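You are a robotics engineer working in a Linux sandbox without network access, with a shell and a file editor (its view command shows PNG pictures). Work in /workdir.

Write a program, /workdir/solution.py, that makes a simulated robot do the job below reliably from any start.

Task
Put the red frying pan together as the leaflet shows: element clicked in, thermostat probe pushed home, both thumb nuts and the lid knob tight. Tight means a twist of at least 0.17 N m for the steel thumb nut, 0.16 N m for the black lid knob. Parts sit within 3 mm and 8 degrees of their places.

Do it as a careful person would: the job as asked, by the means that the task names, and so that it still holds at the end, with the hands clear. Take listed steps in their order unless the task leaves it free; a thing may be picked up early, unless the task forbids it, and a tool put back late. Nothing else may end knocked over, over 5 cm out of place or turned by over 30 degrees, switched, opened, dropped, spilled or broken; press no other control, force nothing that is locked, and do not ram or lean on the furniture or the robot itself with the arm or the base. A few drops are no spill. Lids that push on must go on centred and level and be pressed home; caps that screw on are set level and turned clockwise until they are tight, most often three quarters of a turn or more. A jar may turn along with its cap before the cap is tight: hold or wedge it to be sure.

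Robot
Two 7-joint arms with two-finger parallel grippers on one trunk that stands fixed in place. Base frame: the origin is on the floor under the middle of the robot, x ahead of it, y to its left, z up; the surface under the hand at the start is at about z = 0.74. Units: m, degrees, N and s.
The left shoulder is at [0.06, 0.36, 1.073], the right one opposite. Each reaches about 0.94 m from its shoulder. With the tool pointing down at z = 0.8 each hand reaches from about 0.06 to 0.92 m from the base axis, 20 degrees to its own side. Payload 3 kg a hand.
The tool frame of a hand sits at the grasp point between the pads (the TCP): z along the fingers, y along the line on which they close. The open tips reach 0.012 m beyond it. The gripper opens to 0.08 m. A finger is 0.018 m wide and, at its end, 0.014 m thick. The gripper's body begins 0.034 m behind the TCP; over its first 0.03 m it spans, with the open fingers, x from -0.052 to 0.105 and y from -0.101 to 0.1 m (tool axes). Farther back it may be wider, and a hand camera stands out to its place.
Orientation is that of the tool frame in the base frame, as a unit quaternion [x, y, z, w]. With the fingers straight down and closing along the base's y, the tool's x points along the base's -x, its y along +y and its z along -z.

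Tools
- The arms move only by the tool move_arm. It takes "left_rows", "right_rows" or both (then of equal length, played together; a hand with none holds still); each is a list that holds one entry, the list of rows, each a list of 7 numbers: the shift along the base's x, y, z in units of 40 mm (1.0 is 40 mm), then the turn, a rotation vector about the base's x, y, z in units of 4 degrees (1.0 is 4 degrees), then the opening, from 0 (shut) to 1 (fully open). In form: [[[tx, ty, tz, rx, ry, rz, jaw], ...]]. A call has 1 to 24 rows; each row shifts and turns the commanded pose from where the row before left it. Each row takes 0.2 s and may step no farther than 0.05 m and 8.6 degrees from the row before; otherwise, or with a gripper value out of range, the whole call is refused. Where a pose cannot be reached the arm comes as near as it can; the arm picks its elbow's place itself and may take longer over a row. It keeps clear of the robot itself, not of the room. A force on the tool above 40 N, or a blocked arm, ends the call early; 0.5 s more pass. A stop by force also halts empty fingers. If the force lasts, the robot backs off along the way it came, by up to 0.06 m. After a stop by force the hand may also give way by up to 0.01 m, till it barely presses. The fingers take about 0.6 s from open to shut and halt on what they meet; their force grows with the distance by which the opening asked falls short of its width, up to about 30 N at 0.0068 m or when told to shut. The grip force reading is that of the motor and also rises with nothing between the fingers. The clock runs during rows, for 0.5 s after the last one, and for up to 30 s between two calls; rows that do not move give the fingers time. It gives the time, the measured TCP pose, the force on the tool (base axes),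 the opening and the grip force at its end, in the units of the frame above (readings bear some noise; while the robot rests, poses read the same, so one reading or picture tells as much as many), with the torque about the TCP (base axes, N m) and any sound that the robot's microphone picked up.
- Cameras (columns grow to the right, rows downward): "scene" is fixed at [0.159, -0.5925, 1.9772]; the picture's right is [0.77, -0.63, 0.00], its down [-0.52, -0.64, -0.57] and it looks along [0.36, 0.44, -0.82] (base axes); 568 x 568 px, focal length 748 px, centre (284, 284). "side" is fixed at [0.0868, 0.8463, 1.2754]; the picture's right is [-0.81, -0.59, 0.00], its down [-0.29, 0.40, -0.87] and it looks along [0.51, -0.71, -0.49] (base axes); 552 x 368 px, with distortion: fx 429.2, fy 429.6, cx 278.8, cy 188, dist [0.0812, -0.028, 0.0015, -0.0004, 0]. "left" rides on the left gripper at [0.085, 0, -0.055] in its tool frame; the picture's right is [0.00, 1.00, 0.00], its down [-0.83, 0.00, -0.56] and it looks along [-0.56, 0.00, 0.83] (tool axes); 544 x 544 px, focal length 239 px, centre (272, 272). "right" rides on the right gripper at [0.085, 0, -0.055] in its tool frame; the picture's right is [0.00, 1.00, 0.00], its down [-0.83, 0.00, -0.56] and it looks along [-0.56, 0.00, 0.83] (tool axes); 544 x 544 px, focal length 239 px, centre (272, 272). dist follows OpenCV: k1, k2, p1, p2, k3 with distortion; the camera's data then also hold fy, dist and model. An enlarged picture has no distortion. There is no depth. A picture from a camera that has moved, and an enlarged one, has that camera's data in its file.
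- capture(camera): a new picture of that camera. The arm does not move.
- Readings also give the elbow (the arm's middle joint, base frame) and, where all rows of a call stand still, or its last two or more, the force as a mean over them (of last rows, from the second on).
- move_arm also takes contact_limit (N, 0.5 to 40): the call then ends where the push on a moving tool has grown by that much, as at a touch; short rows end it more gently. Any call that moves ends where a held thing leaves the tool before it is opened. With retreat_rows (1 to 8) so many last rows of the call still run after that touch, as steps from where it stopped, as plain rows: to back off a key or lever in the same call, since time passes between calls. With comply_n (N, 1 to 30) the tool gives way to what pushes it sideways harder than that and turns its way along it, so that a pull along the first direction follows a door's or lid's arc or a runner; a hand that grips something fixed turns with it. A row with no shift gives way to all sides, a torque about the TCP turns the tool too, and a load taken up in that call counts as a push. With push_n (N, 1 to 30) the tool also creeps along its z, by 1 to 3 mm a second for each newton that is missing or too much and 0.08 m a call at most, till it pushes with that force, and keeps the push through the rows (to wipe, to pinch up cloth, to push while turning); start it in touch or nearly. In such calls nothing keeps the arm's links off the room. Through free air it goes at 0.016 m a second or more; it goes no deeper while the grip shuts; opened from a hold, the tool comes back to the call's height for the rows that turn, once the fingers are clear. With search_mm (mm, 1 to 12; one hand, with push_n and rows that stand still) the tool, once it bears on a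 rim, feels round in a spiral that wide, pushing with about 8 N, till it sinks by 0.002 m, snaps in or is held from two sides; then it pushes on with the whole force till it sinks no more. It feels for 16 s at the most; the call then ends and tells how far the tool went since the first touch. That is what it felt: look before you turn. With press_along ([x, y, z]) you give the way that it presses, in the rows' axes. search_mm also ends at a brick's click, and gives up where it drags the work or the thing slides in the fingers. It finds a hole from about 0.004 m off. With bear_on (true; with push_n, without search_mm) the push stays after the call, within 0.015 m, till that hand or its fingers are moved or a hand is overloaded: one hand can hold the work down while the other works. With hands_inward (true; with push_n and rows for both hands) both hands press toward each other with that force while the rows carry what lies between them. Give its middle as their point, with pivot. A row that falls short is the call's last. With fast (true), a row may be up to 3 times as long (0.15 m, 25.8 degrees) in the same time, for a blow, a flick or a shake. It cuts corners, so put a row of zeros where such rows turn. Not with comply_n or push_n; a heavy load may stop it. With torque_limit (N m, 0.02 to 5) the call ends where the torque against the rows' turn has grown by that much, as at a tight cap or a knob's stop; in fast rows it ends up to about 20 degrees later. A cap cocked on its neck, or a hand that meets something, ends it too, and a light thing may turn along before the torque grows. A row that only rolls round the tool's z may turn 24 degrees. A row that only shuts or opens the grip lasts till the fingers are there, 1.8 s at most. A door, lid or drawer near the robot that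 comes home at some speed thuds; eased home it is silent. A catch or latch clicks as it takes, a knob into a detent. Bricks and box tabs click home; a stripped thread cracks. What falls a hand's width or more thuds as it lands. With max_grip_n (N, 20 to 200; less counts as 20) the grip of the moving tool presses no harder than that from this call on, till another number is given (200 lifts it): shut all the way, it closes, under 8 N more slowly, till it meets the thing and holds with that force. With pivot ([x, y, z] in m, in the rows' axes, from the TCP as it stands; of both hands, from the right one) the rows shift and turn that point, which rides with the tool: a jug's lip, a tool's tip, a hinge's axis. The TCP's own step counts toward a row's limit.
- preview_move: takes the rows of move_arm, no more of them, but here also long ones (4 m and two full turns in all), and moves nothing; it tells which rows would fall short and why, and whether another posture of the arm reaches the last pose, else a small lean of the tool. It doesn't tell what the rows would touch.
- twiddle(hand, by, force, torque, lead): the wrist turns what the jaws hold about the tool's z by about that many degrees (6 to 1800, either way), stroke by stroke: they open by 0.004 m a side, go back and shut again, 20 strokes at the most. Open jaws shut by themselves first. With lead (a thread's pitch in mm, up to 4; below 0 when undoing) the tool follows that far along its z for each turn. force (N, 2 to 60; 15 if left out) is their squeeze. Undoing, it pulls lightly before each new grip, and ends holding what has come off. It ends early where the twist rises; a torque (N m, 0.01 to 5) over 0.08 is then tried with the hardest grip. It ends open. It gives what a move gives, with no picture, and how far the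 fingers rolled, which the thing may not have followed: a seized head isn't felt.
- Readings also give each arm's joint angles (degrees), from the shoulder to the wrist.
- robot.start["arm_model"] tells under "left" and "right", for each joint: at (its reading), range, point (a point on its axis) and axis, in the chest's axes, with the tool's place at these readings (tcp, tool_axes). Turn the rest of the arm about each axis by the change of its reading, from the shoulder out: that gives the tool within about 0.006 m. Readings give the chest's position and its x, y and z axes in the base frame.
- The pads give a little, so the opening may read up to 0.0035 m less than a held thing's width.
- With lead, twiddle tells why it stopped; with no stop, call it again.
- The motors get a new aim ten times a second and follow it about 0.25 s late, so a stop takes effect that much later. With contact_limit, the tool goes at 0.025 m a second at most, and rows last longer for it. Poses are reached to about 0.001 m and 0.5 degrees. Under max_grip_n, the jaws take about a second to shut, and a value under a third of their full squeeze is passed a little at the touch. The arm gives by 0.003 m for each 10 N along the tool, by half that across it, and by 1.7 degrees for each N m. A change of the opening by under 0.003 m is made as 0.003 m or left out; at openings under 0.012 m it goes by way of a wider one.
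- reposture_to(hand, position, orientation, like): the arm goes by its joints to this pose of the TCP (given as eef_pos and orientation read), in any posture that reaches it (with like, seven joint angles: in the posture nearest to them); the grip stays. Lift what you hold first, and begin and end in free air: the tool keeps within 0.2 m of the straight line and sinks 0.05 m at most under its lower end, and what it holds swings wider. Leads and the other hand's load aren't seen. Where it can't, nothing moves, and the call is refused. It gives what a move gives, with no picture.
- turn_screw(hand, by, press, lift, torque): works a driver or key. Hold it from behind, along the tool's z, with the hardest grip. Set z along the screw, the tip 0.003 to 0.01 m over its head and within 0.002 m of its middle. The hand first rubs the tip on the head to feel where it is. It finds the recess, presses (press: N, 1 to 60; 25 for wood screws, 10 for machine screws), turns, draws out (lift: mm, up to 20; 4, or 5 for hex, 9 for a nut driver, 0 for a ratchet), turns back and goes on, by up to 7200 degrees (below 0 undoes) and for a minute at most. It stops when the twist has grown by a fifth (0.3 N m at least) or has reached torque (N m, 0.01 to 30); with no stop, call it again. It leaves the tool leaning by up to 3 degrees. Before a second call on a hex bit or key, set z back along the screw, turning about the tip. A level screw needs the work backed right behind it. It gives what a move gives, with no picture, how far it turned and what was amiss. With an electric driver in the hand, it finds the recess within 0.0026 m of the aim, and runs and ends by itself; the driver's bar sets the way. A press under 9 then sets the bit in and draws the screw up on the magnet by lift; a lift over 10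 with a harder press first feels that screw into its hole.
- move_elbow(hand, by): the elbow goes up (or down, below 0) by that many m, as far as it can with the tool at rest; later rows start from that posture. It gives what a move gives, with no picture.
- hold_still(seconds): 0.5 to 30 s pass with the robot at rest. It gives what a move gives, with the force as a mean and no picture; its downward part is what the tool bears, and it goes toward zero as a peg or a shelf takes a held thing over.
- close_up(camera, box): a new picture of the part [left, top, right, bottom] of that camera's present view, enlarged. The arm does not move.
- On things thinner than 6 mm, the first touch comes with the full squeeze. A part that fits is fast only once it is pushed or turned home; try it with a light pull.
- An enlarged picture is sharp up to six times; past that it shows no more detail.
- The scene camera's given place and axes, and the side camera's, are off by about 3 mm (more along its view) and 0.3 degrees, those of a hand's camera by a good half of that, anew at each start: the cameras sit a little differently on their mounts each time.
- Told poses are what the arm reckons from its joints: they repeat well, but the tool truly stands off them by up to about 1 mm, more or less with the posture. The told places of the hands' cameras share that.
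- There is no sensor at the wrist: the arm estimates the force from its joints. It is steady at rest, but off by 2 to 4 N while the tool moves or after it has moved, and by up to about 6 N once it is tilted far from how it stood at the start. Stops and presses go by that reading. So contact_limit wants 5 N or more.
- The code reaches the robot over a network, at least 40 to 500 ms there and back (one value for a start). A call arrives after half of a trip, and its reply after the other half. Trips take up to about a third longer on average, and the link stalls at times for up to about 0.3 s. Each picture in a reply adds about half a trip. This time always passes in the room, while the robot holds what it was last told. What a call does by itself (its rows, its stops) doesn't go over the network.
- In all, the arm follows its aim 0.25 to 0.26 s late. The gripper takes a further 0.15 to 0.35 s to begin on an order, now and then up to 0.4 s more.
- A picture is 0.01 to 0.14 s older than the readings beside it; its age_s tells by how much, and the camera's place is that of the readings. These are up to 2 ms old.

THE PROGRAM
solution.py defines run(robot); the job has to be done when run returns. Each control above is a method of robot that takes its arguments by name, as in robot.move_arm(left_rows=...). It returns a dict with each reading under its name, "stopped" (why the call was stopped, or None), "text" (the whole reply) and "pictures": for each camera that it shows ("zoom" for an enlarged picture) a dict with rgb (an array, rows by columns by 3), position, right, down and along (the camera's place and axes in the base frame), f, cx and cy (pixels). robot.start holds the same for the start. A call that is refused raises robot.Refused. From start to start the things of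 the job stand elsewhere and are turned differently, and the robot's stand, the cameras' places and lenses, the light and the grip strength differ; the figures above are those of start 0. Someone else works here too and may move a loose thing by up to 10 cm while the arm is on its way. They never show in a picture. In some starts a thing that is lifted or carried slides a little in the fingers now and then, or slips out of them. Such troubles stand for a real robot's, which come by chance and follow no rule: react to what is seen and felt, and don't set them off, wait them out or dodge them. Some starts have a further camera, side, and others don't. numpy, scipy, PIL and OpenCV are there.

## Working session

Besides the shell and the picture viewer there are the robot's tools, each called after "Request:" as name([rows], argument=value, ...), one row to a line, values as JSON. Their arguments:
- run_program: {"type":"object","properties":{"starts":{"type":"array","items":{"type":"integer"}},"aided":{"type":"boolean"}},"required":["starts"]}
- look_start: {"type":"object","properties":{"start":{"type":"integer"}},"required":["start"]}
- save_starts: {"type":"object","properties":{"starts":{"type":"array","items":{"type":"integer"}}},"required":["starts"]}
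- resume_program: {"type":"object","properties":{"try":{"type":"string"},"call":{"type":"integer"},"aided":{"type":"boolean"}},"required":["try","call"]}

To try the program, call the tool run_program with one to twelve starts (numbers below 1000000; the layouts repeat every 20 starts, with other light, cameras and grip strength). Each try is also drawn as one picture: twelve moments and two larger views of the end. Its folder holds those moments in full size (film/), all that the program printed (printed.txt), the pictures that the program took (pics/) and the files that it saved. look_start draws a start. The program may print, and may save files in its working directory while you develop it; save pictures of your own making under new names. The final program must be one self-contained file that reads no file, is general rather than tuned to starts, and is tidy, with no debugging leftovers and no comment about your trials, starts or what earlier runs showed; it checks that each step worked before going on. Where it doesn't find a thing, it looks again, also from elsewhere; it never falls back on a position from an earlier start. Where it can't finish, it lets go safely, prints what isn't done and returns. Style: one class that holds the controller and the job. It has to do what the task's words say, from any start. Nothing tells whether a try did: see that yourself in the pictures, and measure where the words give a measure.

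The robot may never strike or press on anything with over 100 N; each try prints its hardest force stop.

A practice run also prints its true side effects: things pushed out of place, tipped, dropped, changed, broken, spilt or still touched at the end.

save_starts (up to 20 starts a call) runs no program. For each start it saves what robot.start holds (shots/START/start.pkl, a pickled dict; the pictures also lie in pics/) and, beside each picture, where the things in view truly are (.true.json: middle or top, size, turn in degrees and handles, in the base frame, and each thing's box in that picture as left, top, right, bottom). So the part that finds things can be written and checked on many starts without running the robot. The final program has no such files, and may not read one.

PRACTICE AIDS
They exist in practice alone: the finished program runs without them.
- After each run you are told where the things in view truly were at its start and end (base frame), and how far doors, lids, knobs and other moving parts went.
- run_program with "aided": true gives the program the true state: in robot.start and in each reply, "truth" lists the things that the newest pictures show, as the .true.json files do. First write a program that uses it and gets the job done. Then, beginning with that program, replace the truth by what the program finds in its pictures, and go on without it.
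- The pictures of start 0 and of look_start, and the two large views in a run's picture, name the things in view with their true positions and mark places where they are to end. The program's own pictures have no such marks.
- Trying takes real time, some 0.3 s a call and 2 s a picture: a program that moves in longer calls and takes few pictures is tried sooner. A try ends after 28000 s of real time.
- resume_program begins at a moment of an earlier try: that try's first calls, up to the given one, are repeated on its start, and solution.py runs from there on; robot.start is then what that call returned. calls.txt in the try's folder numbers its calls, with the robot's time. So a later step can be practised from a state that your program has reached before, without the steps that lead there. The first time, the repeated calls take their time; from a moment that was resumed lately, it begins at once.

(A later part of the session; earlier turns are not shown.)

```bash
cd /workdir; for d in runs/037_* runs/043_* runs/045_*; do awk '/fit_part probe/{f=1} f' $d/log.txt | python3 -c "
import sys,re,numpy as np
o=[];p0=None
for l in sys.stdin:
    m=re.search(r'> move_arm (.) (\{.*?\}) \[([^\]]+)\]',l)
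    if 'touch_down' in l: p0=last; o.append('|td'+l.split('touch_down')[1].split()[0])
    if m:
        last=np.array(m[3].split(),float)
        if p0 is not None and not ('contact' in m[2] and np.hypot(*(last-p0)[:2])>40): o.append(('S' if 'search' in m[2] else 'c' if 'contact' in m[2] else 'p')+'%.0f/%.1f'%(np.hypot(*(last-p0)[:2]),(last-p0)[2]))
    if 'let_go' in l: p0=None
if o: print('$d'[5:],*o)"; done
```

```text
043_start54 |td0.8 c8/0.5 S32/1.1 p32/1.0 |td1.2 p32/0.5 |td1.9 c7/-0.1 S39/2.7 p41/3.0
043_start59 |td1.3 c7/-0.2 S41/2.5 p41/2.7
043_start63 |td1.0 c7/0.2 S29/0.4 p29/0.3 p29/0.3
043_start64 |td0.8 c8/-0.1 S30/0.1 p30/0.4 p30/0.2
043_start75 |td0.7 p30/0.3 p30/0.3
043_start77 |td0.6 c7/0.3 S31/0.1 p31/0.1 p31/0.1
045_start76 |td-0.3 c8/0.2 S37/1.6 p37/1.6
045_start78 |td-0.3 c8/0.3 S32/0.8 p32/0.7
045_start80 |td-1.0 c7/-0.1 S30/0.1 p30/0.3 p30/0.4
045_start81 |td0.2 c7/0.3 S30/0.3 p30/0.3 p30/0.3
045_start82 |td-0.6 c8/0.3 S31/1.3 p32/1.6 p33/1.8
045_start85 |td-0.9 c7/0.8 S8/10.4 p8/10.5 p8/10.3 p9/10.4 p13/10.3 p23/11.0 p39/10.8
045_start86 |td-0.2 c7/0.0 S30/1.2 p30/1.4 p30/1.5
045_start87 |td-0.1 c7/0.3 S31/0.6 p31/0.5 p31/0.5
045_start88 |td-0.6 c7/0.3 S31/1.0 p31/1.0 p31/1.0
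045_start91 |td-0.3 c7/0.1 S31/1.1 p31/1.1 p31/1.1
045_start93 |td0.1 p31/0.7 p31/1.0
```

```bash
cd /workdir && wc -l src/*.py && cat src/a_head.py src/b_arm.py
```

```text
   551 src/a_head.py
   168 src/b_arm.py
   308 src/c_vision.py
   344 src/d_plan.py
   512 src/e_job.py
     4 src/f_run.py
  1887 total
"""Puts the red frying pan together with two arms. Lengths are in mm, angles in degrees.

Each part is found in the hand cameras by its outline, measured again once it is in the
fingers, set in place by touch and checked before the next step of the leaflet begins.
"""
from contextlib import suppress
from functools import lru_cache
from itertools import islice, product
from types import SimpleNamespace

import cv2
import numpy as np
from scipy.linalg import block_diag
from scipy.spatial import ConvexHull
from scipy.spatial.transform import Rotation

HANDS = ("left", "right")
SIDE = {"left": 1.0, "right": -1.0}
TABLE = 740.0
TRAY_FLOOR = 4.0
FINGERTIP = 12.0
FULL_OPENING = 80.0
UPPER_ARM, FOREARM = 327.0, 393.0
ARM_ERROR = 0.6
SHOULDER = {hand: np.array([60.0, 360.0 * SIDE[hand], 1073.0]) for hand in HANDS}


class Setback(Exception):
    """Something went amiss that a new look and another try may mend."""


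# ---------------------------------------------------------------- geometry

def frame(x=0.0, y=0.0, z=0.0, yaw=0.0):
    """A level 4x4 pose."""
    pose = turned([0.0, 0.0, yaw])
    pose[:3, 3] = x, y, z
    return pose


def turned(rotation_vector):
    pose = np.eye(4)
    pose[:3, :3] = Rotation.from_rotvec(rotation_vector, degrees=True).as_matrix()
    return pose


def inverse(pose):
    return np.linalg.inv(pose)


def apply(pose, points):
    return np.asarray(points, float) @ pose[:3, :3].T + pose[:3, 3]


def shifted(pose, shift):
    """The pose moved along the base axes."""
    return frame(*shift) @ pose


def raised(pose, rise):
    return shifted(pose, (0.0, 0.0, rise))


def rotation_between(start, end):
    return Rotation.from_matrix(end[:3, :3] @ start[:3, :3].T).as_rotvec(degrees=True)


def yaw_of(pose):
    """The turn about the vertical, read from the y axis so that a tool and a part agree."""
    return float(np.degrees(np.arctan2(-pose[0, 1], pose[1, 1])))


def tilt_of(pose):
    return float(np.degrees(np.arccos(np.clip(pose[2, 2], -1.0, 1.0))))


def tumbled(pose):
    return pose[2, 2] < 0.95


def corner_angle(first, second, opposite):
    """The angle between two sides of a triangle."""
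    return float(np.degrees(np.arccos(np.clip((first ** 2 + second ** 2 - opposite ** 2) / (2 * first * second), -1, 1))))


def levelled(pose):
    return frame(*pose[:3, 3], yaw_of(pose))


def wrap(angle, period=360.0):
    return (angle + period / 2) % period - period / 2


def unit(vectors):
    return vectors / (np.linalg.norm(vectors, axis=-1, keepdims=True) + 1e-12)


def norm(vector):
    return float(np.linalg.norm(vector))


def cheapest(options, extra):
    """Of (cost, option) pairs, the one that costs least with extra(option) added; extra is asked sparingly."""
    best = np.inf, None
    for cost, option in sorted(options, key=lambda entry: entry[0]):
        if cost >= best[0]:
            break
        cost += extra(option)
        if cost < best[0]:
            best = cost, option
    return best


DOWN = turned([0.0, 180.0, 0.0])
CAMERA_MOUNT = frame(85.0, 0.0, -55.0) @ turned([0.0, -34.22, 0.0]) @ frame(yaw=90.0)
CAMERA_F, CAMERA_SIZE = 239.4, 544
PARKING = {hand: frame(330.0, 680.0 * SIDE[hand], 1120.0) @ DOWN for hand in HANDS}
SURVEY_PLACES = {"left": ((485.0, 350.0), (725.0, 350.0), (690.0, 90.0)),
                 "right": ((485.0, -200.0), (725.0, -200.0), (515.0, 60.0))}
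SURVEY_SHIFTS = ((0.0, 0.0), (-70.0, 70.0), (-20.0, -80.0))


# ---------------------------------------------------------------- shapes of the parts
# An edge is a table of samples: place, direction, the change of colour across it from its left
# to its right (for a closed outline: from inside to outside), and the radius if it is a rod's flank.

LIGHTER = np.ones(3) / np.sqrt(3.0)
DARKER = -LIGHTER
REDDER = np.array([1.0, -1.4, 0.4]) / np.sqrt(3.12)
ANY = np.zeros(3)


def line(start, end, change=ANY, spacing=1.5):
    start, end = np.array(start, float), np.array(end, float)
    count = max(3, int(norm(end - start) / spacing))
    places = start + ((np.arange(count) + 0.5) / count)[:, None] * (end - start)
    return np.hstack([places, np.tile(np.r_[unit(end - start), change, 0.0], (count, 1))])


def ring(radius, z, change=ANY, centre=(0.0, 0.0)):
    angles = np.linspace(0.0, 2 * np.pi, int(np.clip(4 * radius, 24, 200)), endpoint=False)
    cos, sin, zero = np.cos(angles), np.sin(angles), np.zeros(len(angles))
    return np.c_[centre[0] + radius * cos, centre[1] + radius * sin, zero + z,
                 -sin, cos, zero, np.tile(change, (len(angles), 1)), zero]


def rectangle(x0, x1, y0, y1, z, change=ANY, corner=0.7, spacing=1.5):
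    return np.vstack([line((x0 + corner, y0, z), (x1 - corner, y0, z), change, spacing),
                      line((x1, y0 + corner, z), (x1, y1 - corner, z), change, spacing),
                      line((x1 - corner, y1, z), (x0 + corner, y1, z), change, spacing),
                      line((x0, y1 - corner, z), (x0, y0 + corner, z), change, spacing)])


def rod(axis, radius):
    """Both flanks of a round rod along the given edge."""
    flank = np.c_[axis[:, :9], np.full(len(axis), radius)]
    return np.vstack([flank, flank * [1, 1, 1, -1, -1, -1, 1, 1, 1, 1]])


def moved(edges, pose):
    return np.c_[apply(pose, edges[:, :3]), edges[:, 3:6] @ pose[:3, :3].T, edges[:, 6:]]


def both_ends(edges):
    return np.vstack([edges, moved(edges, frame(yaw=180.0))])


def block(x0, x1, y0, y1, z0, z1, fillet=0.0):
    """The corners of a box, with rounded edges if asked."""
    corners = np.array([[x, y, z] for x in (x0 + fillet, x1 - fillet) for y in (y0 + fillet, y1 - fillet)
                        for z in (z0 + fillet, z1 - fillet)])
    if not fillet:
        return corners
    ball = unit(np.mgrid[-2:3, -2:3, -2:3].reshape(3, -1).T.astype(float))
    points = (corners[:, None] + fillet * ball).reshape(-1, 3)
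    return points[ConvexHull(points).vertices]


def lathe(profile, centre=(0.0, 0.0)):
    """The corners of a turned body, from (radius, height) pairs."""
    angles = np.linspace(0.0, 2 * np.pi, 48, endpoint=False)
    return np.array([[centre[0] + radius * np.cos(angle), centre[1] + radius * np.sin(angle), z]
                     for radius, z in profile for angle in angles])


def disc(inner, outer, z, centre=(0.0, 0.0)):
    points = patch(-outer, outer, -outer, outer, z)
    radii = np.hypot(points[:, 0], points[:, 1])
    return points[(radii >= inner) & (radii <= outer)] + [*centre, 0.0]


def patch(x0, x1, y0, y1, z):
    x, y = np.meshgrid(np.linspace(x0, x1, int((x1 - x0) / 1.5) + 2), np.linspace(y0, y1, int((y1 - y0) / 1.5) + 2))
    return np.c_[x.ravel(), y.ravel(), np.full(x.size, float(z))]


def mirrored(points):
    return np.vstack([points, points * [-1.0, 1.0, 1.0]])


def shape(edges, solids=(), screens=(), sketch=(), period=0.0, middle=(0.0, 0.0, 0.0), radius=20.0, grid=2.0,
          least=0.6, outline=LIGHTER, well=None, yaws=None):
    """What a thing looks like.

    edges are fixed on it; solids are convex bodies whose silhouettes count as edges, with the
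    change of colour given by outline; screens only hide edges; well is a ring at the bottom of
    a round hollow, with the radius and height of the brim that hides part of it. sketch lists
    (channel, weight, samples) for the coarse search, which tries the given yaws or a whole
    period, the turn after which the thing looks the same (0: round). least is the share of the
    edges that a picture has to bear out.
    """
    faces = [np.unique(ConvexHull(body).equations.round(4), axis=0) for body in (*solids, *screens)]
    if yaws is None:
        yaws = np.linspace(0.0, period, max(1, int(np.radians(period) * radius / (3.0 * grid))), endpoint=False)
    return SimpleNamespace(edges=np.vstack([np.zeros((0, 10)), *edges]), solids=solids, faces=faces, sketch=sketch,
                           period=period, middle=np.array(middle, float), radius=radius, grid=grid, least=least,
                           outline=outline, well=well, yaws=yaws)


def attitudes(form):
    """Turns that cover the ways in which a thing may come to lie; only small things end on their side or back."""
    for tilt in np.arange(0.0, 181.0, 15.0) if form.radius < 60.0 else np.arange(0.0, 51.0, 7.0):
        for way in np.linspace(0.0, 360.0, 1 + int(24 * np.sin(np.radians(tilt))), endpoint=False):
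            for yaw in np.arange(0.0, form.period or 1.0, 18.0):
                yield frame(yaw=way) @ turned([tilt, 0.0, 0.0]) @ frame(yaw=yaw - way)


def resting(form, attitude):
    """The pose in which a thing in this attitude touches the plane z = 0, with its middle over the origin."""
    points = np.vstack([form.edges[:, [0, 1, 2, 9]], *(np.c_[body, np.zeros(len(body))] for body in form.solids)])
    upright, lowest = ((points[:, :3] @ up - points[:, 3]).min() for up in ((0.0, 0.0, 1.0), attitude[2, :3]))
    return frame(*-apply(attitude, form.middle)[:2], upright - lowest) @ attitude


def path(corners, z, change=ANY):
    return np.vstack([line((*start, z), (*end, z), change) for start, end in zip(corners, corners[1:])])


STUD_X = 112.0
LEAFLET_SLOPE = 0.364
SOCKET_EDGES = np.vstack([rectangle(-13.1, 13.1, -13.1, 13.1, 43), rectangle(-8.4, 8.4, -5.4, 5.4, 43, LIGHTER)])
STAND_WALL = lathe([(92, 24), (92, 65)])
TONGUE = block(-24, 24, -169, -86, 19, 25.7, 2.0)
PORT_BLOCK = block(-20, 20, -116.6, -86, 25.7, 55)
PAN_RIM = [ring(82.9, 45, LIGHTER), ring(86.0, 45, -REDDER)]
PAN_FLOOR = ring(78.6, 4.2, DARKER), 82.9, 45
PAN_BODY = lathe([(81.5, 0.3), (86, 45)])
LUG_EDGES = path([(92, -13.7), (124.9, -13.7), (124.9, 13.7), (92, 13.7)], 25.7)
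STUD_FLANKS = rod(line((STUD_X, 0, 30), (STUD_X, 0, 53)), 2.9)
HANDLE_LOOP = path([(19, -21), (32.7, -21), (38.4, -19.5), (42.5, -15.3), (44, -9.7),
                    (44, 9.7), (42.5, 15.3), (38.4, 19.5), (32.7, 21), (19, 21)], 7, LIGHTER)
HANDLE_BLOCK = block(-16, 16, -20, 20, 6, 24)
ELEMENT_BLOCK = block(-13, 13, -10, 10, 11, 22)
ELEMENT_RODS = [rod(ring(43.9, 16, LIGHTER), 3.6), both_ends(rod(line((15, 0, 16), (39, 0, 16), LIGHTER), 3.05))]
LID_HUB = lathe([(13.9, 23.7), (13.9, 39.4), (13.2, 40.1)])
KNOB_HEAD = lathe([(19, 14.2), (20, 15.2), (20, 24.1), (19.5, 25.8), (18.3, 27.0), (16.6, 27.5)])
PROBE_BODY = block(-21.8, 21.8, -25.9, 25.8, 0.9, 26, 4.5)
PROBE_DIAL = lathe([(16.9, 27), (16.9, 34.4)], (0.0, -1.1))

SHAPES = {
    "tray": shape([rectangle(-135, 135, -175, 175, 12, ANY, 18.0, 8.0)],
                  sketch=[("pale", 0.5, rectangle(-129, 129, -169, 169, 10, spacing=3.0)),
                          ("pale", -0.5, rectangle(-143, 143, -183, 183, 10, spacing=3.0))],
                  period=180.0, radius=225.0, grid=4.0, least=0.7),
    "leaflet": shape([line((-210, 0, 0.5), (210, 0, 0.5), ANY, 6.0),
                      *[line((x, 0, 0), (x, 150 * LEAFLET_SLOPE, 150), ANY, 4.0) for x in (-210, 210)]],
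                     sketch=[("pale", -0.3, patch(-200, 200, -20, -10, 0)), ("pale", 0.3, patch(-200, 200, 5, 9, 20)),
                             ("pale", 0.2, mirrored(patch(190, 204, 13, 17, 40))),
                             ("pale", -0.2, mirrored(patch(218, 232, 0, 4, 5)))],
                     period=360.0, radius=235.0, grid=5.0, least=0.3, yaws=np.arange(-135.0, -44.0, 3.0)),
    "stand": shape([], [STAND_WALL, TONGUE, PORT_BLOCK], (),
                   [("dark", 0.25, disc(76, 90, 62)), ("dark", -0.25, disc(108, 116, 45)),
                    ("dark", 0.25, patch(-20, 20, -165, -125, 26)),
                    ("dark", -0.25, mirrored(patch(30, 40, -165, -125, 26))),
                    ("dark", -0.15, rectangle(-11, 11, -10, 10, 43))],
                   360.0, (0, -35, 45), 135.0, 3.0, 0.52, well=(SOCKET_EDGES, 85.6, 65)),
    "socket": shape([SOCKET_EDGES], period=180.0, middle=(0, 0, 43), radius=22.0, least=0.7),
    "port": shape([path([(20, -94), (20, -116.6), (-20, -116.6), (-20, -94)], 55)], [TONGUE], [PORT_BLOCK, STAND_WALL],
                  period=360.0, middle=(0, -130, 30), radius=55.0, least=0.55),
    "dish": shape([ring(66.0, 17), ring(62.9, 17), ring(19.5, 3)], well=(ring(57.2, 3), 62.9, 17),
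                  sketch=[("edge", 0.4, ring(64, 17)), ("edge", 0.3, ring(57, 3)), ("edge", 0.3, ring(19.5, 3))],
                  middle=(0, 0, 10), radius=70.0),
    "element": shape([rectangle(-12.9, 12.9, -9.85, 9.85, 22), *ELEMENT_RODS], screens=[ELEMENT_BLOCK],
                     sketch=[("dark", 0.3, disc(42, 46, 16)), ("dark", -0.15, disc(52, 56, 16)),
                             ("dark", -0.15, disc(31, 36, 16)), ("dark", 0.2, mirrored(patch(17, 40, -1, 1, 16))),
                             ("dark", -0.2, patch(-10, 10, -8, 8, 22))],
                     period=180.0, middle=(0, 0, 16), radius=50.0, least=0.7),
    "pan": shape([*PAN_RIM, both_ends(LUG_EDGES), both_ends(STUD_FLANKS)], [PAN_BODY], outline=-REDDER, well=PAN_FLOOR,
                 sketch=[("red", 0.4, disc(83, 86, 45)), ("dark", 0.15, disc(70, 80, 45)),
                         ("red", -0.15, disc(70, 80, 45)), ("edge", 0.3, both_ends(LUG_EDGES))],
                 period=180.0, middle=(0, 0, 40), radius=130.0, grid=3.0),
    "rim": shape(PAN_RIM, middle=(0, 0, 45), radius=90.0),
    "lug": shape([LUG_EDGES, STUD_FLANKS, ring(2.6, 55.6, centre=(STUD_X, 0))], screens=[PAN_BODY], period=360.0,
                 middle=(STUD_X, 0, 38), radius=26.0),
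    "stud": shape([rod(line((0, 0, -10), (0, 0, -2), spacing=0.5), 2.9), ring(2.6, -0.4)], middle=(0, 0, -4)),
    "handle": shape([ring(3.8, 24, LIGHTER), rectangle(-16, 16, -20, 20, 24), rod(HANDLE_LOOP, 5.95)],
                    screens=[HANDLE_BLOCK],
                    sketch=[("dark", 0.25, patch(-13, 13, -17, 17, 24)), ("dark", 0.25, HANDLE_LOOP),
                            ("dark", -0.25, patch(25, 34, -10, 10, 7)),
                            ("dark", -0.25, rectangle(-25, 57, -34, 34, 10, corner=8.0))],
                    period=360.0, middle=(17, 0, 15), radius=42.0),
    "nut": shape([ring(11.6, 14), ring(3.3, 14, LIGHTER)],
                 sketch=[("light", 0.3, disc(6, 9.5, 14)), ("light", -0.3, disc(0, 2, 14)), ("edge", 0.7, ring(12, 14)),
                         ("warm", -0.15, disc(5, 10, 14)), ("warm", 0.15, disc(16, 20, 14))],
                 middle=(0, 0, 10), radius=16.0, grid=1.0, least=0.7),
    "lid": shape([ring(86.2, 10.5), ring(77.0, 10.5)], [LID_HUB], (),
                 [("edge", 0.25, ring(86, 10.5)), ("edge", 0.25, ring(77, 10.5)),
                  ("dark", 0.25, disc(5, 12, 38)), ("dark", -0.25, disc(26, 40, 30))],
                 middle=(0, 0, 20), radius=90.0),
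    "knob": shape([], [KNOB_HEAD, lathe([(11.9, 0), (11.9, 14)])], (),
                  [("dark", 0.5, disc(0, 18, 22)), ("dark", -0.5, disc(25, 29, 22))],
                  middle=(0, 0, 18), radius=25.0, least=0.7),
    "probe": shape([ring(16.9, 34.4, centre=(0.0, -1.1)), rod(line((0, 29, 14), (0, 47, 14), spacing=0.9), 4.0)],
< truncated lines 322-435 >
...oints[distance(kind, points) <= margin + 1.0]


@lru_cache(maxsize=None)
def envelope(kind):
    """Points below and above a thing that enclose it."""
    return np.vstack([footprint(kind), footprint(kind) + (0.0, 0.0, HEIGHT[kind])])


@lru_cache(maxsize=None)
def hand_points(opening):
    """The hand's underside and corners in the tool frame, with the distance that each point should keep."""
    fingers = np.vstack([slab(-9, 9, opening / 2, opening / 2 + 14 + max(0.0, -0.5 * z), z, 5.0)
                         for z in (FINGERTIP, 0.0, -12.0, -24.0)])
    body = np.vstack([slab(-31, 31, -101, 101, -34, 10.0), slab(-52, -38, -50, 50, -40, 10.0),
                      slab(38, 110, -16, 16, -46, 9.0), slab(-52, 31, -101, 101, -95, 40.0),
                      slab(75, 110, -16, 16, -88, 40.0), slab(-55, 55, -105, 105, -150, 40.0),
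                      slab(-60, 60, -60, 60, -210, 40.0), slab(-60, 60, -60, 60, -290, 40.0)])
    return (np.vstack([fingers, fingers * [1.0, -1.0, 1.0], body]),
            np.r_[np.full(2 * len(fingers), 0.5), np.full(len(body), 4.0)])


# ---------------------------------------------------------------- how the parts are held and where they go

def new_grip(pose, width, opening, cost=0.0):
    """pose is the tool's in the part's frame, width what the jaws read on the part, opening what they open to."""
    return SimpleNamespace(pose=pose, width=width, opening=opening, cost=cost)


def top_grips(width, opening, tips, yaws=(0.0,), y=0.0, cost=0.0):
    """Grips from above, upright or leaning, with the fingertips at the height tips."""
    grips = []
    for yaw, lean in product(yaws, (0.0, -14.0, 14.0, -26.0, 26.0, -38.0, 38.0)):
        z = tips + FINGERTIP * np.cos(np.radians(lean)) + 9.0 * abs(np.sin(np.radians(lean)))
        pose = frame(0.0, y, z, yaw) @ turned([0.0, lean, 0.0]) @ DOWN
        grips.append(new_grip(pose, width, opening, cost + abs(lean) / 10.0))
    return grips


@lru_cache(maxsize=None)
def side_grips(kind):
    """Grips from all around each line on which the jaws can close on a tumbled part."""
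    grips = []
    for (width, axis), angle, back, yaw in product(CLOSING_LINES.get(kind, ()), range(0, 360, 10), (0, 6, 17), (0, 180)):
        pose = axis @ turned([0.0, angle, 0.0]) @ frame(z=back, yaw=yaw) @ DOWN
        points = apply(pose, hand_points(width + 3.0)[0])
        pinched = distance(kind, apply(pose, [0.0, 0.0, 4.0])) < 0.0 < apply(pose, [0.0, 0.0, 4.0])[2]
        if pinched and np.maximum(distance(kind, points), -points[:, 2]).min() > 0.0:
            grips.append(new_grip(pose, width, width + 15.0, back / 12.0))
    return grips


def part(count, grips, lead_in, stations=(np.eye(4),), pegged=False, play=6.0):
    """count says how many there are.

    stations are the poses, from its seat, at which the hand holds it; it is let down to the first
    of them and may touch from lead_in above that on. A pegged part has to find a pin or a hole.
    A part that lies level at the height of its seat is in it if it is seen within play of it.
    """
    return SimpleNamespace(count=count, grips=grips, lead_in=lead_in, stations=stations, pegged=pegged, play=play)


PARTS = {
    "pan": part(1, [new_grip(frame(yaw=-40 * way) @ frame(0, -83.2, 32) @ turned([6, 0, 0]) @ frame(yaw=90 - 90 * way) @ DOWN,
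                         3.2, 14) for way in (1, -1)], 8, play=2.6),
    "lid": part(1, top_grips(27.5, 42, 26.0), 6),
    "dish": part(1, [new_grip(frame(0, 65.6, 20.5) @ turned([-19, 0, 0]) @ frame(z=back, yaw=yaw) @ DOWN, 3.2, 14, back)
                     for yaw in (0, 180) for back in (0, 3)], 30, [frame(0.0, -0.4, 13.0) @ turned([12, 0, 0])]),
    "element": part(1, top_grips(19.5, 36, 11.5), 10, pegged=True),
    "handle": part(2, top_grips(39.7, 54, 11.0, (0, 180)) + top_grips(31.7, 44, 14.5, (90, -90), cost=1.5), 30,
                   pegged=True),
    "knob": part(1, top_grips(38.0, 54, 13.0), 8, [frame(z=3.2)], pegged=True),
    "probe": part(1, top_grips(43.7, 58, 9.5, (90, -90), -5.0), 2, [frame(y=-29.0), frame()], play=2.6),
    "nut": part(2, top_grips(23.7, 32, 3.0) + top_grips(23.7, 32, 9.3, cost=1.2), 6, [frame(z=6.0)], pegged=True),
}
# The width between the jaws and a frame whose y axis is the line.
CLOSING_LINES = {
    "element": [(19.5, frame(z=16.0))],
    "handle": [(39.7, frame(z=14.0)), (23.7, frame(z=12.0) @ turned([90, 0, 0]))],
    "knob": [(39.5, frame(z=20.0))],
    "probe": [(43.7, frame(0.0, -5.0, 14.0, 90.0)), (51.7, frame(z=14.0))],
    "nut": [(23.7, frame(z=7.0))],
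}
SCREWS = ("nut", "knob")
PUSH_FITS = ("element", "probe")
PITCH = 1.0
TIGHT = 0.17
STROKE = 120.0
BEARING_DOWN = {"push_n": 22.0, "torque_limit": 0.4}
SWEEP = [frame(yaw=-angle) for angle in np.linspace(0.0, STROKE, 5)]
LEEWAY = 2.6
CONFIRMED = 0.52
LONGEST_DRAG = 45.0
AWKWARD = 10.0


def step(name, kind, base, seat, *marks):
    """A step of the leaflet: the part goes to seat, given in the frame of the earlier part named base.

    The hand takes aim by the marks: (shape, name of the part that bears it, its pose on that part).
    """
    return SimpleNamespace(name=name, kind=kind, base=base, seat=seat, marks=marks)


ENDS = {"first": frame(), "second": frame(yaw=180.0)}
STEPS = [
    step("dish", "dish", "stand", frame(z=30.0), ("socket", "stand", frame())),
    step("element", "element", "stand", frame(z=33.8), ("socket", "stand", frame())),
    step("pan", "pan", "stand", frame(z=58.0), ("element", "element", frame())),
    *[step(f"{end} handle", "handle", "pan", turn @ frame(STUD_X, 0.0, 20.5), ("lug", "pan", turn))
      for end, turn in ENDS.items()],
    *[step(f"{end} nut", "nut", "pan", turn @ frame(STUD_X, 0.0, 44.2), ("handle", f"{end} handle", frame()),
           ("stud", "pan", turn @ frame(STUD_X, 0.0, 56.0))) for end, turn in ENDS.items()],
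    step("lid", "lid", "pan", frame(z=39.4), ("rim", "pan", frame())),
    step("knob", "knob", "lid", frame(z=39.6), ("lid", "lid", frame())),
    step("probe", "probe", "stand", frame(0.0, -143.7, 27.8), ("port", "stand", frame())),
]


def assembled(stand_pose):
    """The stand and the parts in their seats, by the name of their step."""
    whole = {"stand": new_thing("stand", stand_pose)}
    for each in STEPS:
        whole[each.name] = new_thing(each.kind, whole[each.base].pose @ each.seat)
    return whole


class PanAssembler:
    """The controller and the job."""

    def __init__(self, robot):
        self.robot = robot
        self.reading = robot.start
        self.sounds = []
        self.jaw = {hand: self.opening(hand) for hand in HANDS}
        self.mount = {hand: CAMERA_MOUNT for hand in HANDS}
        self.chance = np.random.default_rng(0)
        self.hand = None  # the hand at work; the other one is parked
        self.things = []  # all that has been seen
        self.fitted = {}  # the stand and the parts that sit on it, by the name of their step
        self.load = None  # the thing in the fingers
        self.grip = None  # the grip by which it was taken
        self.held = None  # its pose in the tool frame
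        self.balked = []  # hands and poses of the tool that they failed to reach
        self.planned_for = None  # the stand's pose when room was last made around it
        self.dragged = np.zeros(3)  # how far the hands have drawn the stand
        self.unsettled = False  # the hand still stands where a setback left it

    # ------------------------------------------------------------ moving the arms

    def tool(self, hand):
        pose = np.eye(4)
        pose[:3, :3] = Rotation.from_quat(self.reading[f"{hand}_orientation"]).as_matrix()
        pose[:3, 3] = 1000.0 * np.asarray(self.reading[f"{hand}_eef_pos"])
        return pose

    def opening(self, hand):
        return 1000.0 * self.reading[f"{hand}_grip_width"]

    def command(self, name, **arguments):
        try:
            self.reading = getattr(self.robot, name)(**arguments)
        except self.robot.Refused as refusal:
            raise Setback(f"{name} was refused: {refusal}") from refusal
        if self.reading.get("heard"):
            self.sounds.append(self.reading["heard"])
        return self.reading

    @staticmethod
    def bearing(hand, pose):
        x, y, _ = pose[:3, 3] - SHOULDER[hand]
        return float(np.degrees(np.arctan2(y, x)))

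    def wrist_turn(self, hand, pose):
        """How far the last joint stands from the middle of its range."""
        return wrap(yaw_of(pose) - self.bearing(hand, pose) + 45.0 * SIDE[hand])

    @staticmethod
    def wrist_place(hand, pose):
        """Where the wrist is, seen from the shoulder."""
        axis = pose[:3, 2]
        head = pose[:3, 3] - 207.0 * axis - SHOULDER[hand]
        return head - 88.0 * unit(head - (head @ axis) * axis)

    def posture(self, hand, pose):
        """The joint angles, roughly, for a pose of the tool with the elbow up and the arm untwisted."""
        wrist = self.wrist_place(hand, pose)
        upper = np.degrees(np.arctan2(norm(wrist[:2]), wrist[2])) - corner_angle(UPPER_ARM, norm(wrist), FOREARM) - 14.6
        elbow = 206.7 - corner_angle(UPPER_ARM, FOREARM, norm(wrist))
        bend = 180.0 - upper - elbow - np.degrees(np.arcsin(pose[:2, 2] @ unit(wrist[:2])))
        return [-SIDE[hand] * self.bearing(hand, pose), float(upper), 0.0, elbow, 0.0, float(bend),
                SIDE[hand] * self.wrist_turn(hand, pose) - 45.0]

    def strain(self, hand, pose):
        """Grows as a pose of the tool leans or nears the arm's limits or the other arm; infinite beyond them."""
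        wrist, turn, lean = self.wrist_place(hand, pose), abs(self.wrist_turn(hand, pose)), tilt_of(pose @ DOWN)
        head = apply(pose, (0.0, 0.0, -150.0))[:2] * (1.0, -1.0)
        from_other = min(norm(head - SHOULDER[hand][:2]) - 235.0, norm(head - PARKING[hand][:2, 3]) - 215.0)
        spare = min(708.0 - norm(wrist), np.hypot(norm(wrist[:2]), max(0.0, wrist[2])) - 195.0, 0.4 * from_other)
        if spare < 0.0 or turn > 166.0 or lean > 92.0:
            return np.inf
        straight = max(0.0, 1.0 - self.posture(hand, pose)[5] / 18.0) * (0.3 + lean / 6.0)
        return (max(0.0, 1.0 - spare / 40.0) + 0.7 * (turn / 130.0) ** 4 + max(0.0, turn / 10.0 - 13.5) ** 2
                + straight + (lean / 60.0) ** 2)

    def balks(self, hand, tool):
        """Grows with the times that the hand has failed to reach this pose of the tool, or one near it."""
        return sum(1.0 + 3.0 * (norm((tool - pose)[:2, 3]) < 15.0 and norm(rotation_between(tool, pose)) < 12.0)
                   for other, pose in self.balked if other == hand and norm((tool - pose)[:2, 3]) < 90.0)

    def untwist(self, hand):
        """Lifts the hand by its joints into the plain posture: upright, and at a comfortable reach."""
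        tool = self.tool(hand)
        reach = tool[:2, 3] - SHOULDER[hand][:2]
        place = SHOULDER[hand][:2] + unit(reach) * np.clip(norm(reach), 330.0, 680.0)
        yaw = yaw_of(tool) - self.wrist_turn(hand, tool) + np.clip(self.wrist_turn(hand, tool), -140.0, 140.0)
        goal = frame(*place, np.clip(tool[2, 3] + 40.0, 1020.0, 1120.0), yaw) @ DOWN
        self.command("reposture_to", hand=hand, position=(goal[:3, 3] / 1000.0).tolist(),
                     orientation=Rotation.from_matrix(goal[:3, :3]).as_quat().tolist(), like=self.posture(hand, goal))

    def twisted(self, hand):
        joints = self.reading[f"{hand}_joint angles"]
        return abs(joints[2]) > 85.0 or abs(joints[4]) > 110.0

    def between(self, hand, start, end, stride, turn=8.0):
        """Poses along the straight line, with the wrist turning the way that its range allows."""
        spin = (self.wrist_turn(hand, end) + self.bearing(hand, end)
                - self.wrist_turn(hand, start) - self.bearing(hand, start))
        lean = rotation_between(frame(yaw=spin) @ start, end)
        shift = end[:3, 3] - start[:3, 3]
        count = max(1, int(np.ceil(max(norm(shift) / stride, (abs(spin) + norm(lean)) / turn))))
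        poses = []
        for share in np.arange(1, count + 1) / count:
            pose = frame(yaw=(share - 1.0) * spin) @ turned(share * lean) @ frame(yaw=spin) @ start
            pose[:3, 3] = start[:3, 3] + share * shift
            poses.append(pose)
        return poses

    def row(self, hand, start, end):
        return [*((end - start)[:3, 3] / 40.0).tolist(), *(rotation_between(start, end) / 4.0).tolist(),
                float(np.clip(self.jaw[hand] / FULL_OPENING, 0.0, 1.0))]

    def still(self, hand, count):
        return [self.row(hand, DOWN, DOWN)] * count

    def play(self, hand, rows, **options):
        """Runs the rows, in as many calls as they need. True if nothing stopped them."""
        for first in range(0, len(rows), 24):
            if self.command("move_arm", **{f"{hand}_rows": [rows[first:first + 24]]}, **options)["stopped"]:
                return False
        return True

    def move(self, hand, *waypoints, stride=35.0, rest=1, **options):
        poses = [self.tool(hand)]
        for waypoint in waypoints:
            poses += self.between(hand, poses[-1], waypoint, stride)
        rows = [self.row(hand, start, end) for start, end in zip(poses, poses[1:])]
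        return self.play(hand, rows + self.still(hand, rest), **options)

    def go(self, hand, *waypoints, stride=35.0, tolerance=3.0):
        """Moves through free air and makes sure of the last pose."""
        goal = waypoints[-1]
        for _ in range(3):
            if not self.move(hand, *waypoints, stride=stride, rest=2):
                raise Setback(f"the {hand} hand was stopped on its way")
            off, turn = norm((self.tool(hand) - goal)[:3, 3]), norm(rotation_between(self.tool(hand), goal))
            if (off < tolerance and turn < 0.5 + tolerance) or off > 15.0:
                break
            waypoints = [goal]
        if off > 3.0 or turn > 3.5:
            self.balked.append((hand, goal))
            raise Setback(f"the {hand} hand fell short")

    def press(self, hand, newtons, along=(0.0, 0.0, -1.0), rows=8, **options):
        return self.play(hand, self.still(hand, rows), push_n=newtons, press_along=list(along), **options)

    def set_jaw(self, hand, opening):
        self.jaw[hand] = opening
        self.play(hand, self.still(hand, 3))

    def close_on(self, hand, width):
        """Shuts the jaws in stages, so that they meet the thing gently. True if they hold that width."""
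        rows = []
        for opening in (*np.arange(self.jaw[hand] - 8.0, width + 2.0, -8.0), width + 2.0, width - 1.5):
            if opening > 12.0:
                self.jaw[hand] = opening
                rows += self.still(hand, 1)
        self.jaw[hand] = 0.0
        return self.play(hand, rows + self.still(hand, 3)) and self.holds(hand, width)

    def holds(self, hand, width):
        return max(0.5 * width, width - 3.0) < self.opening(hand) < width + 3.0
```

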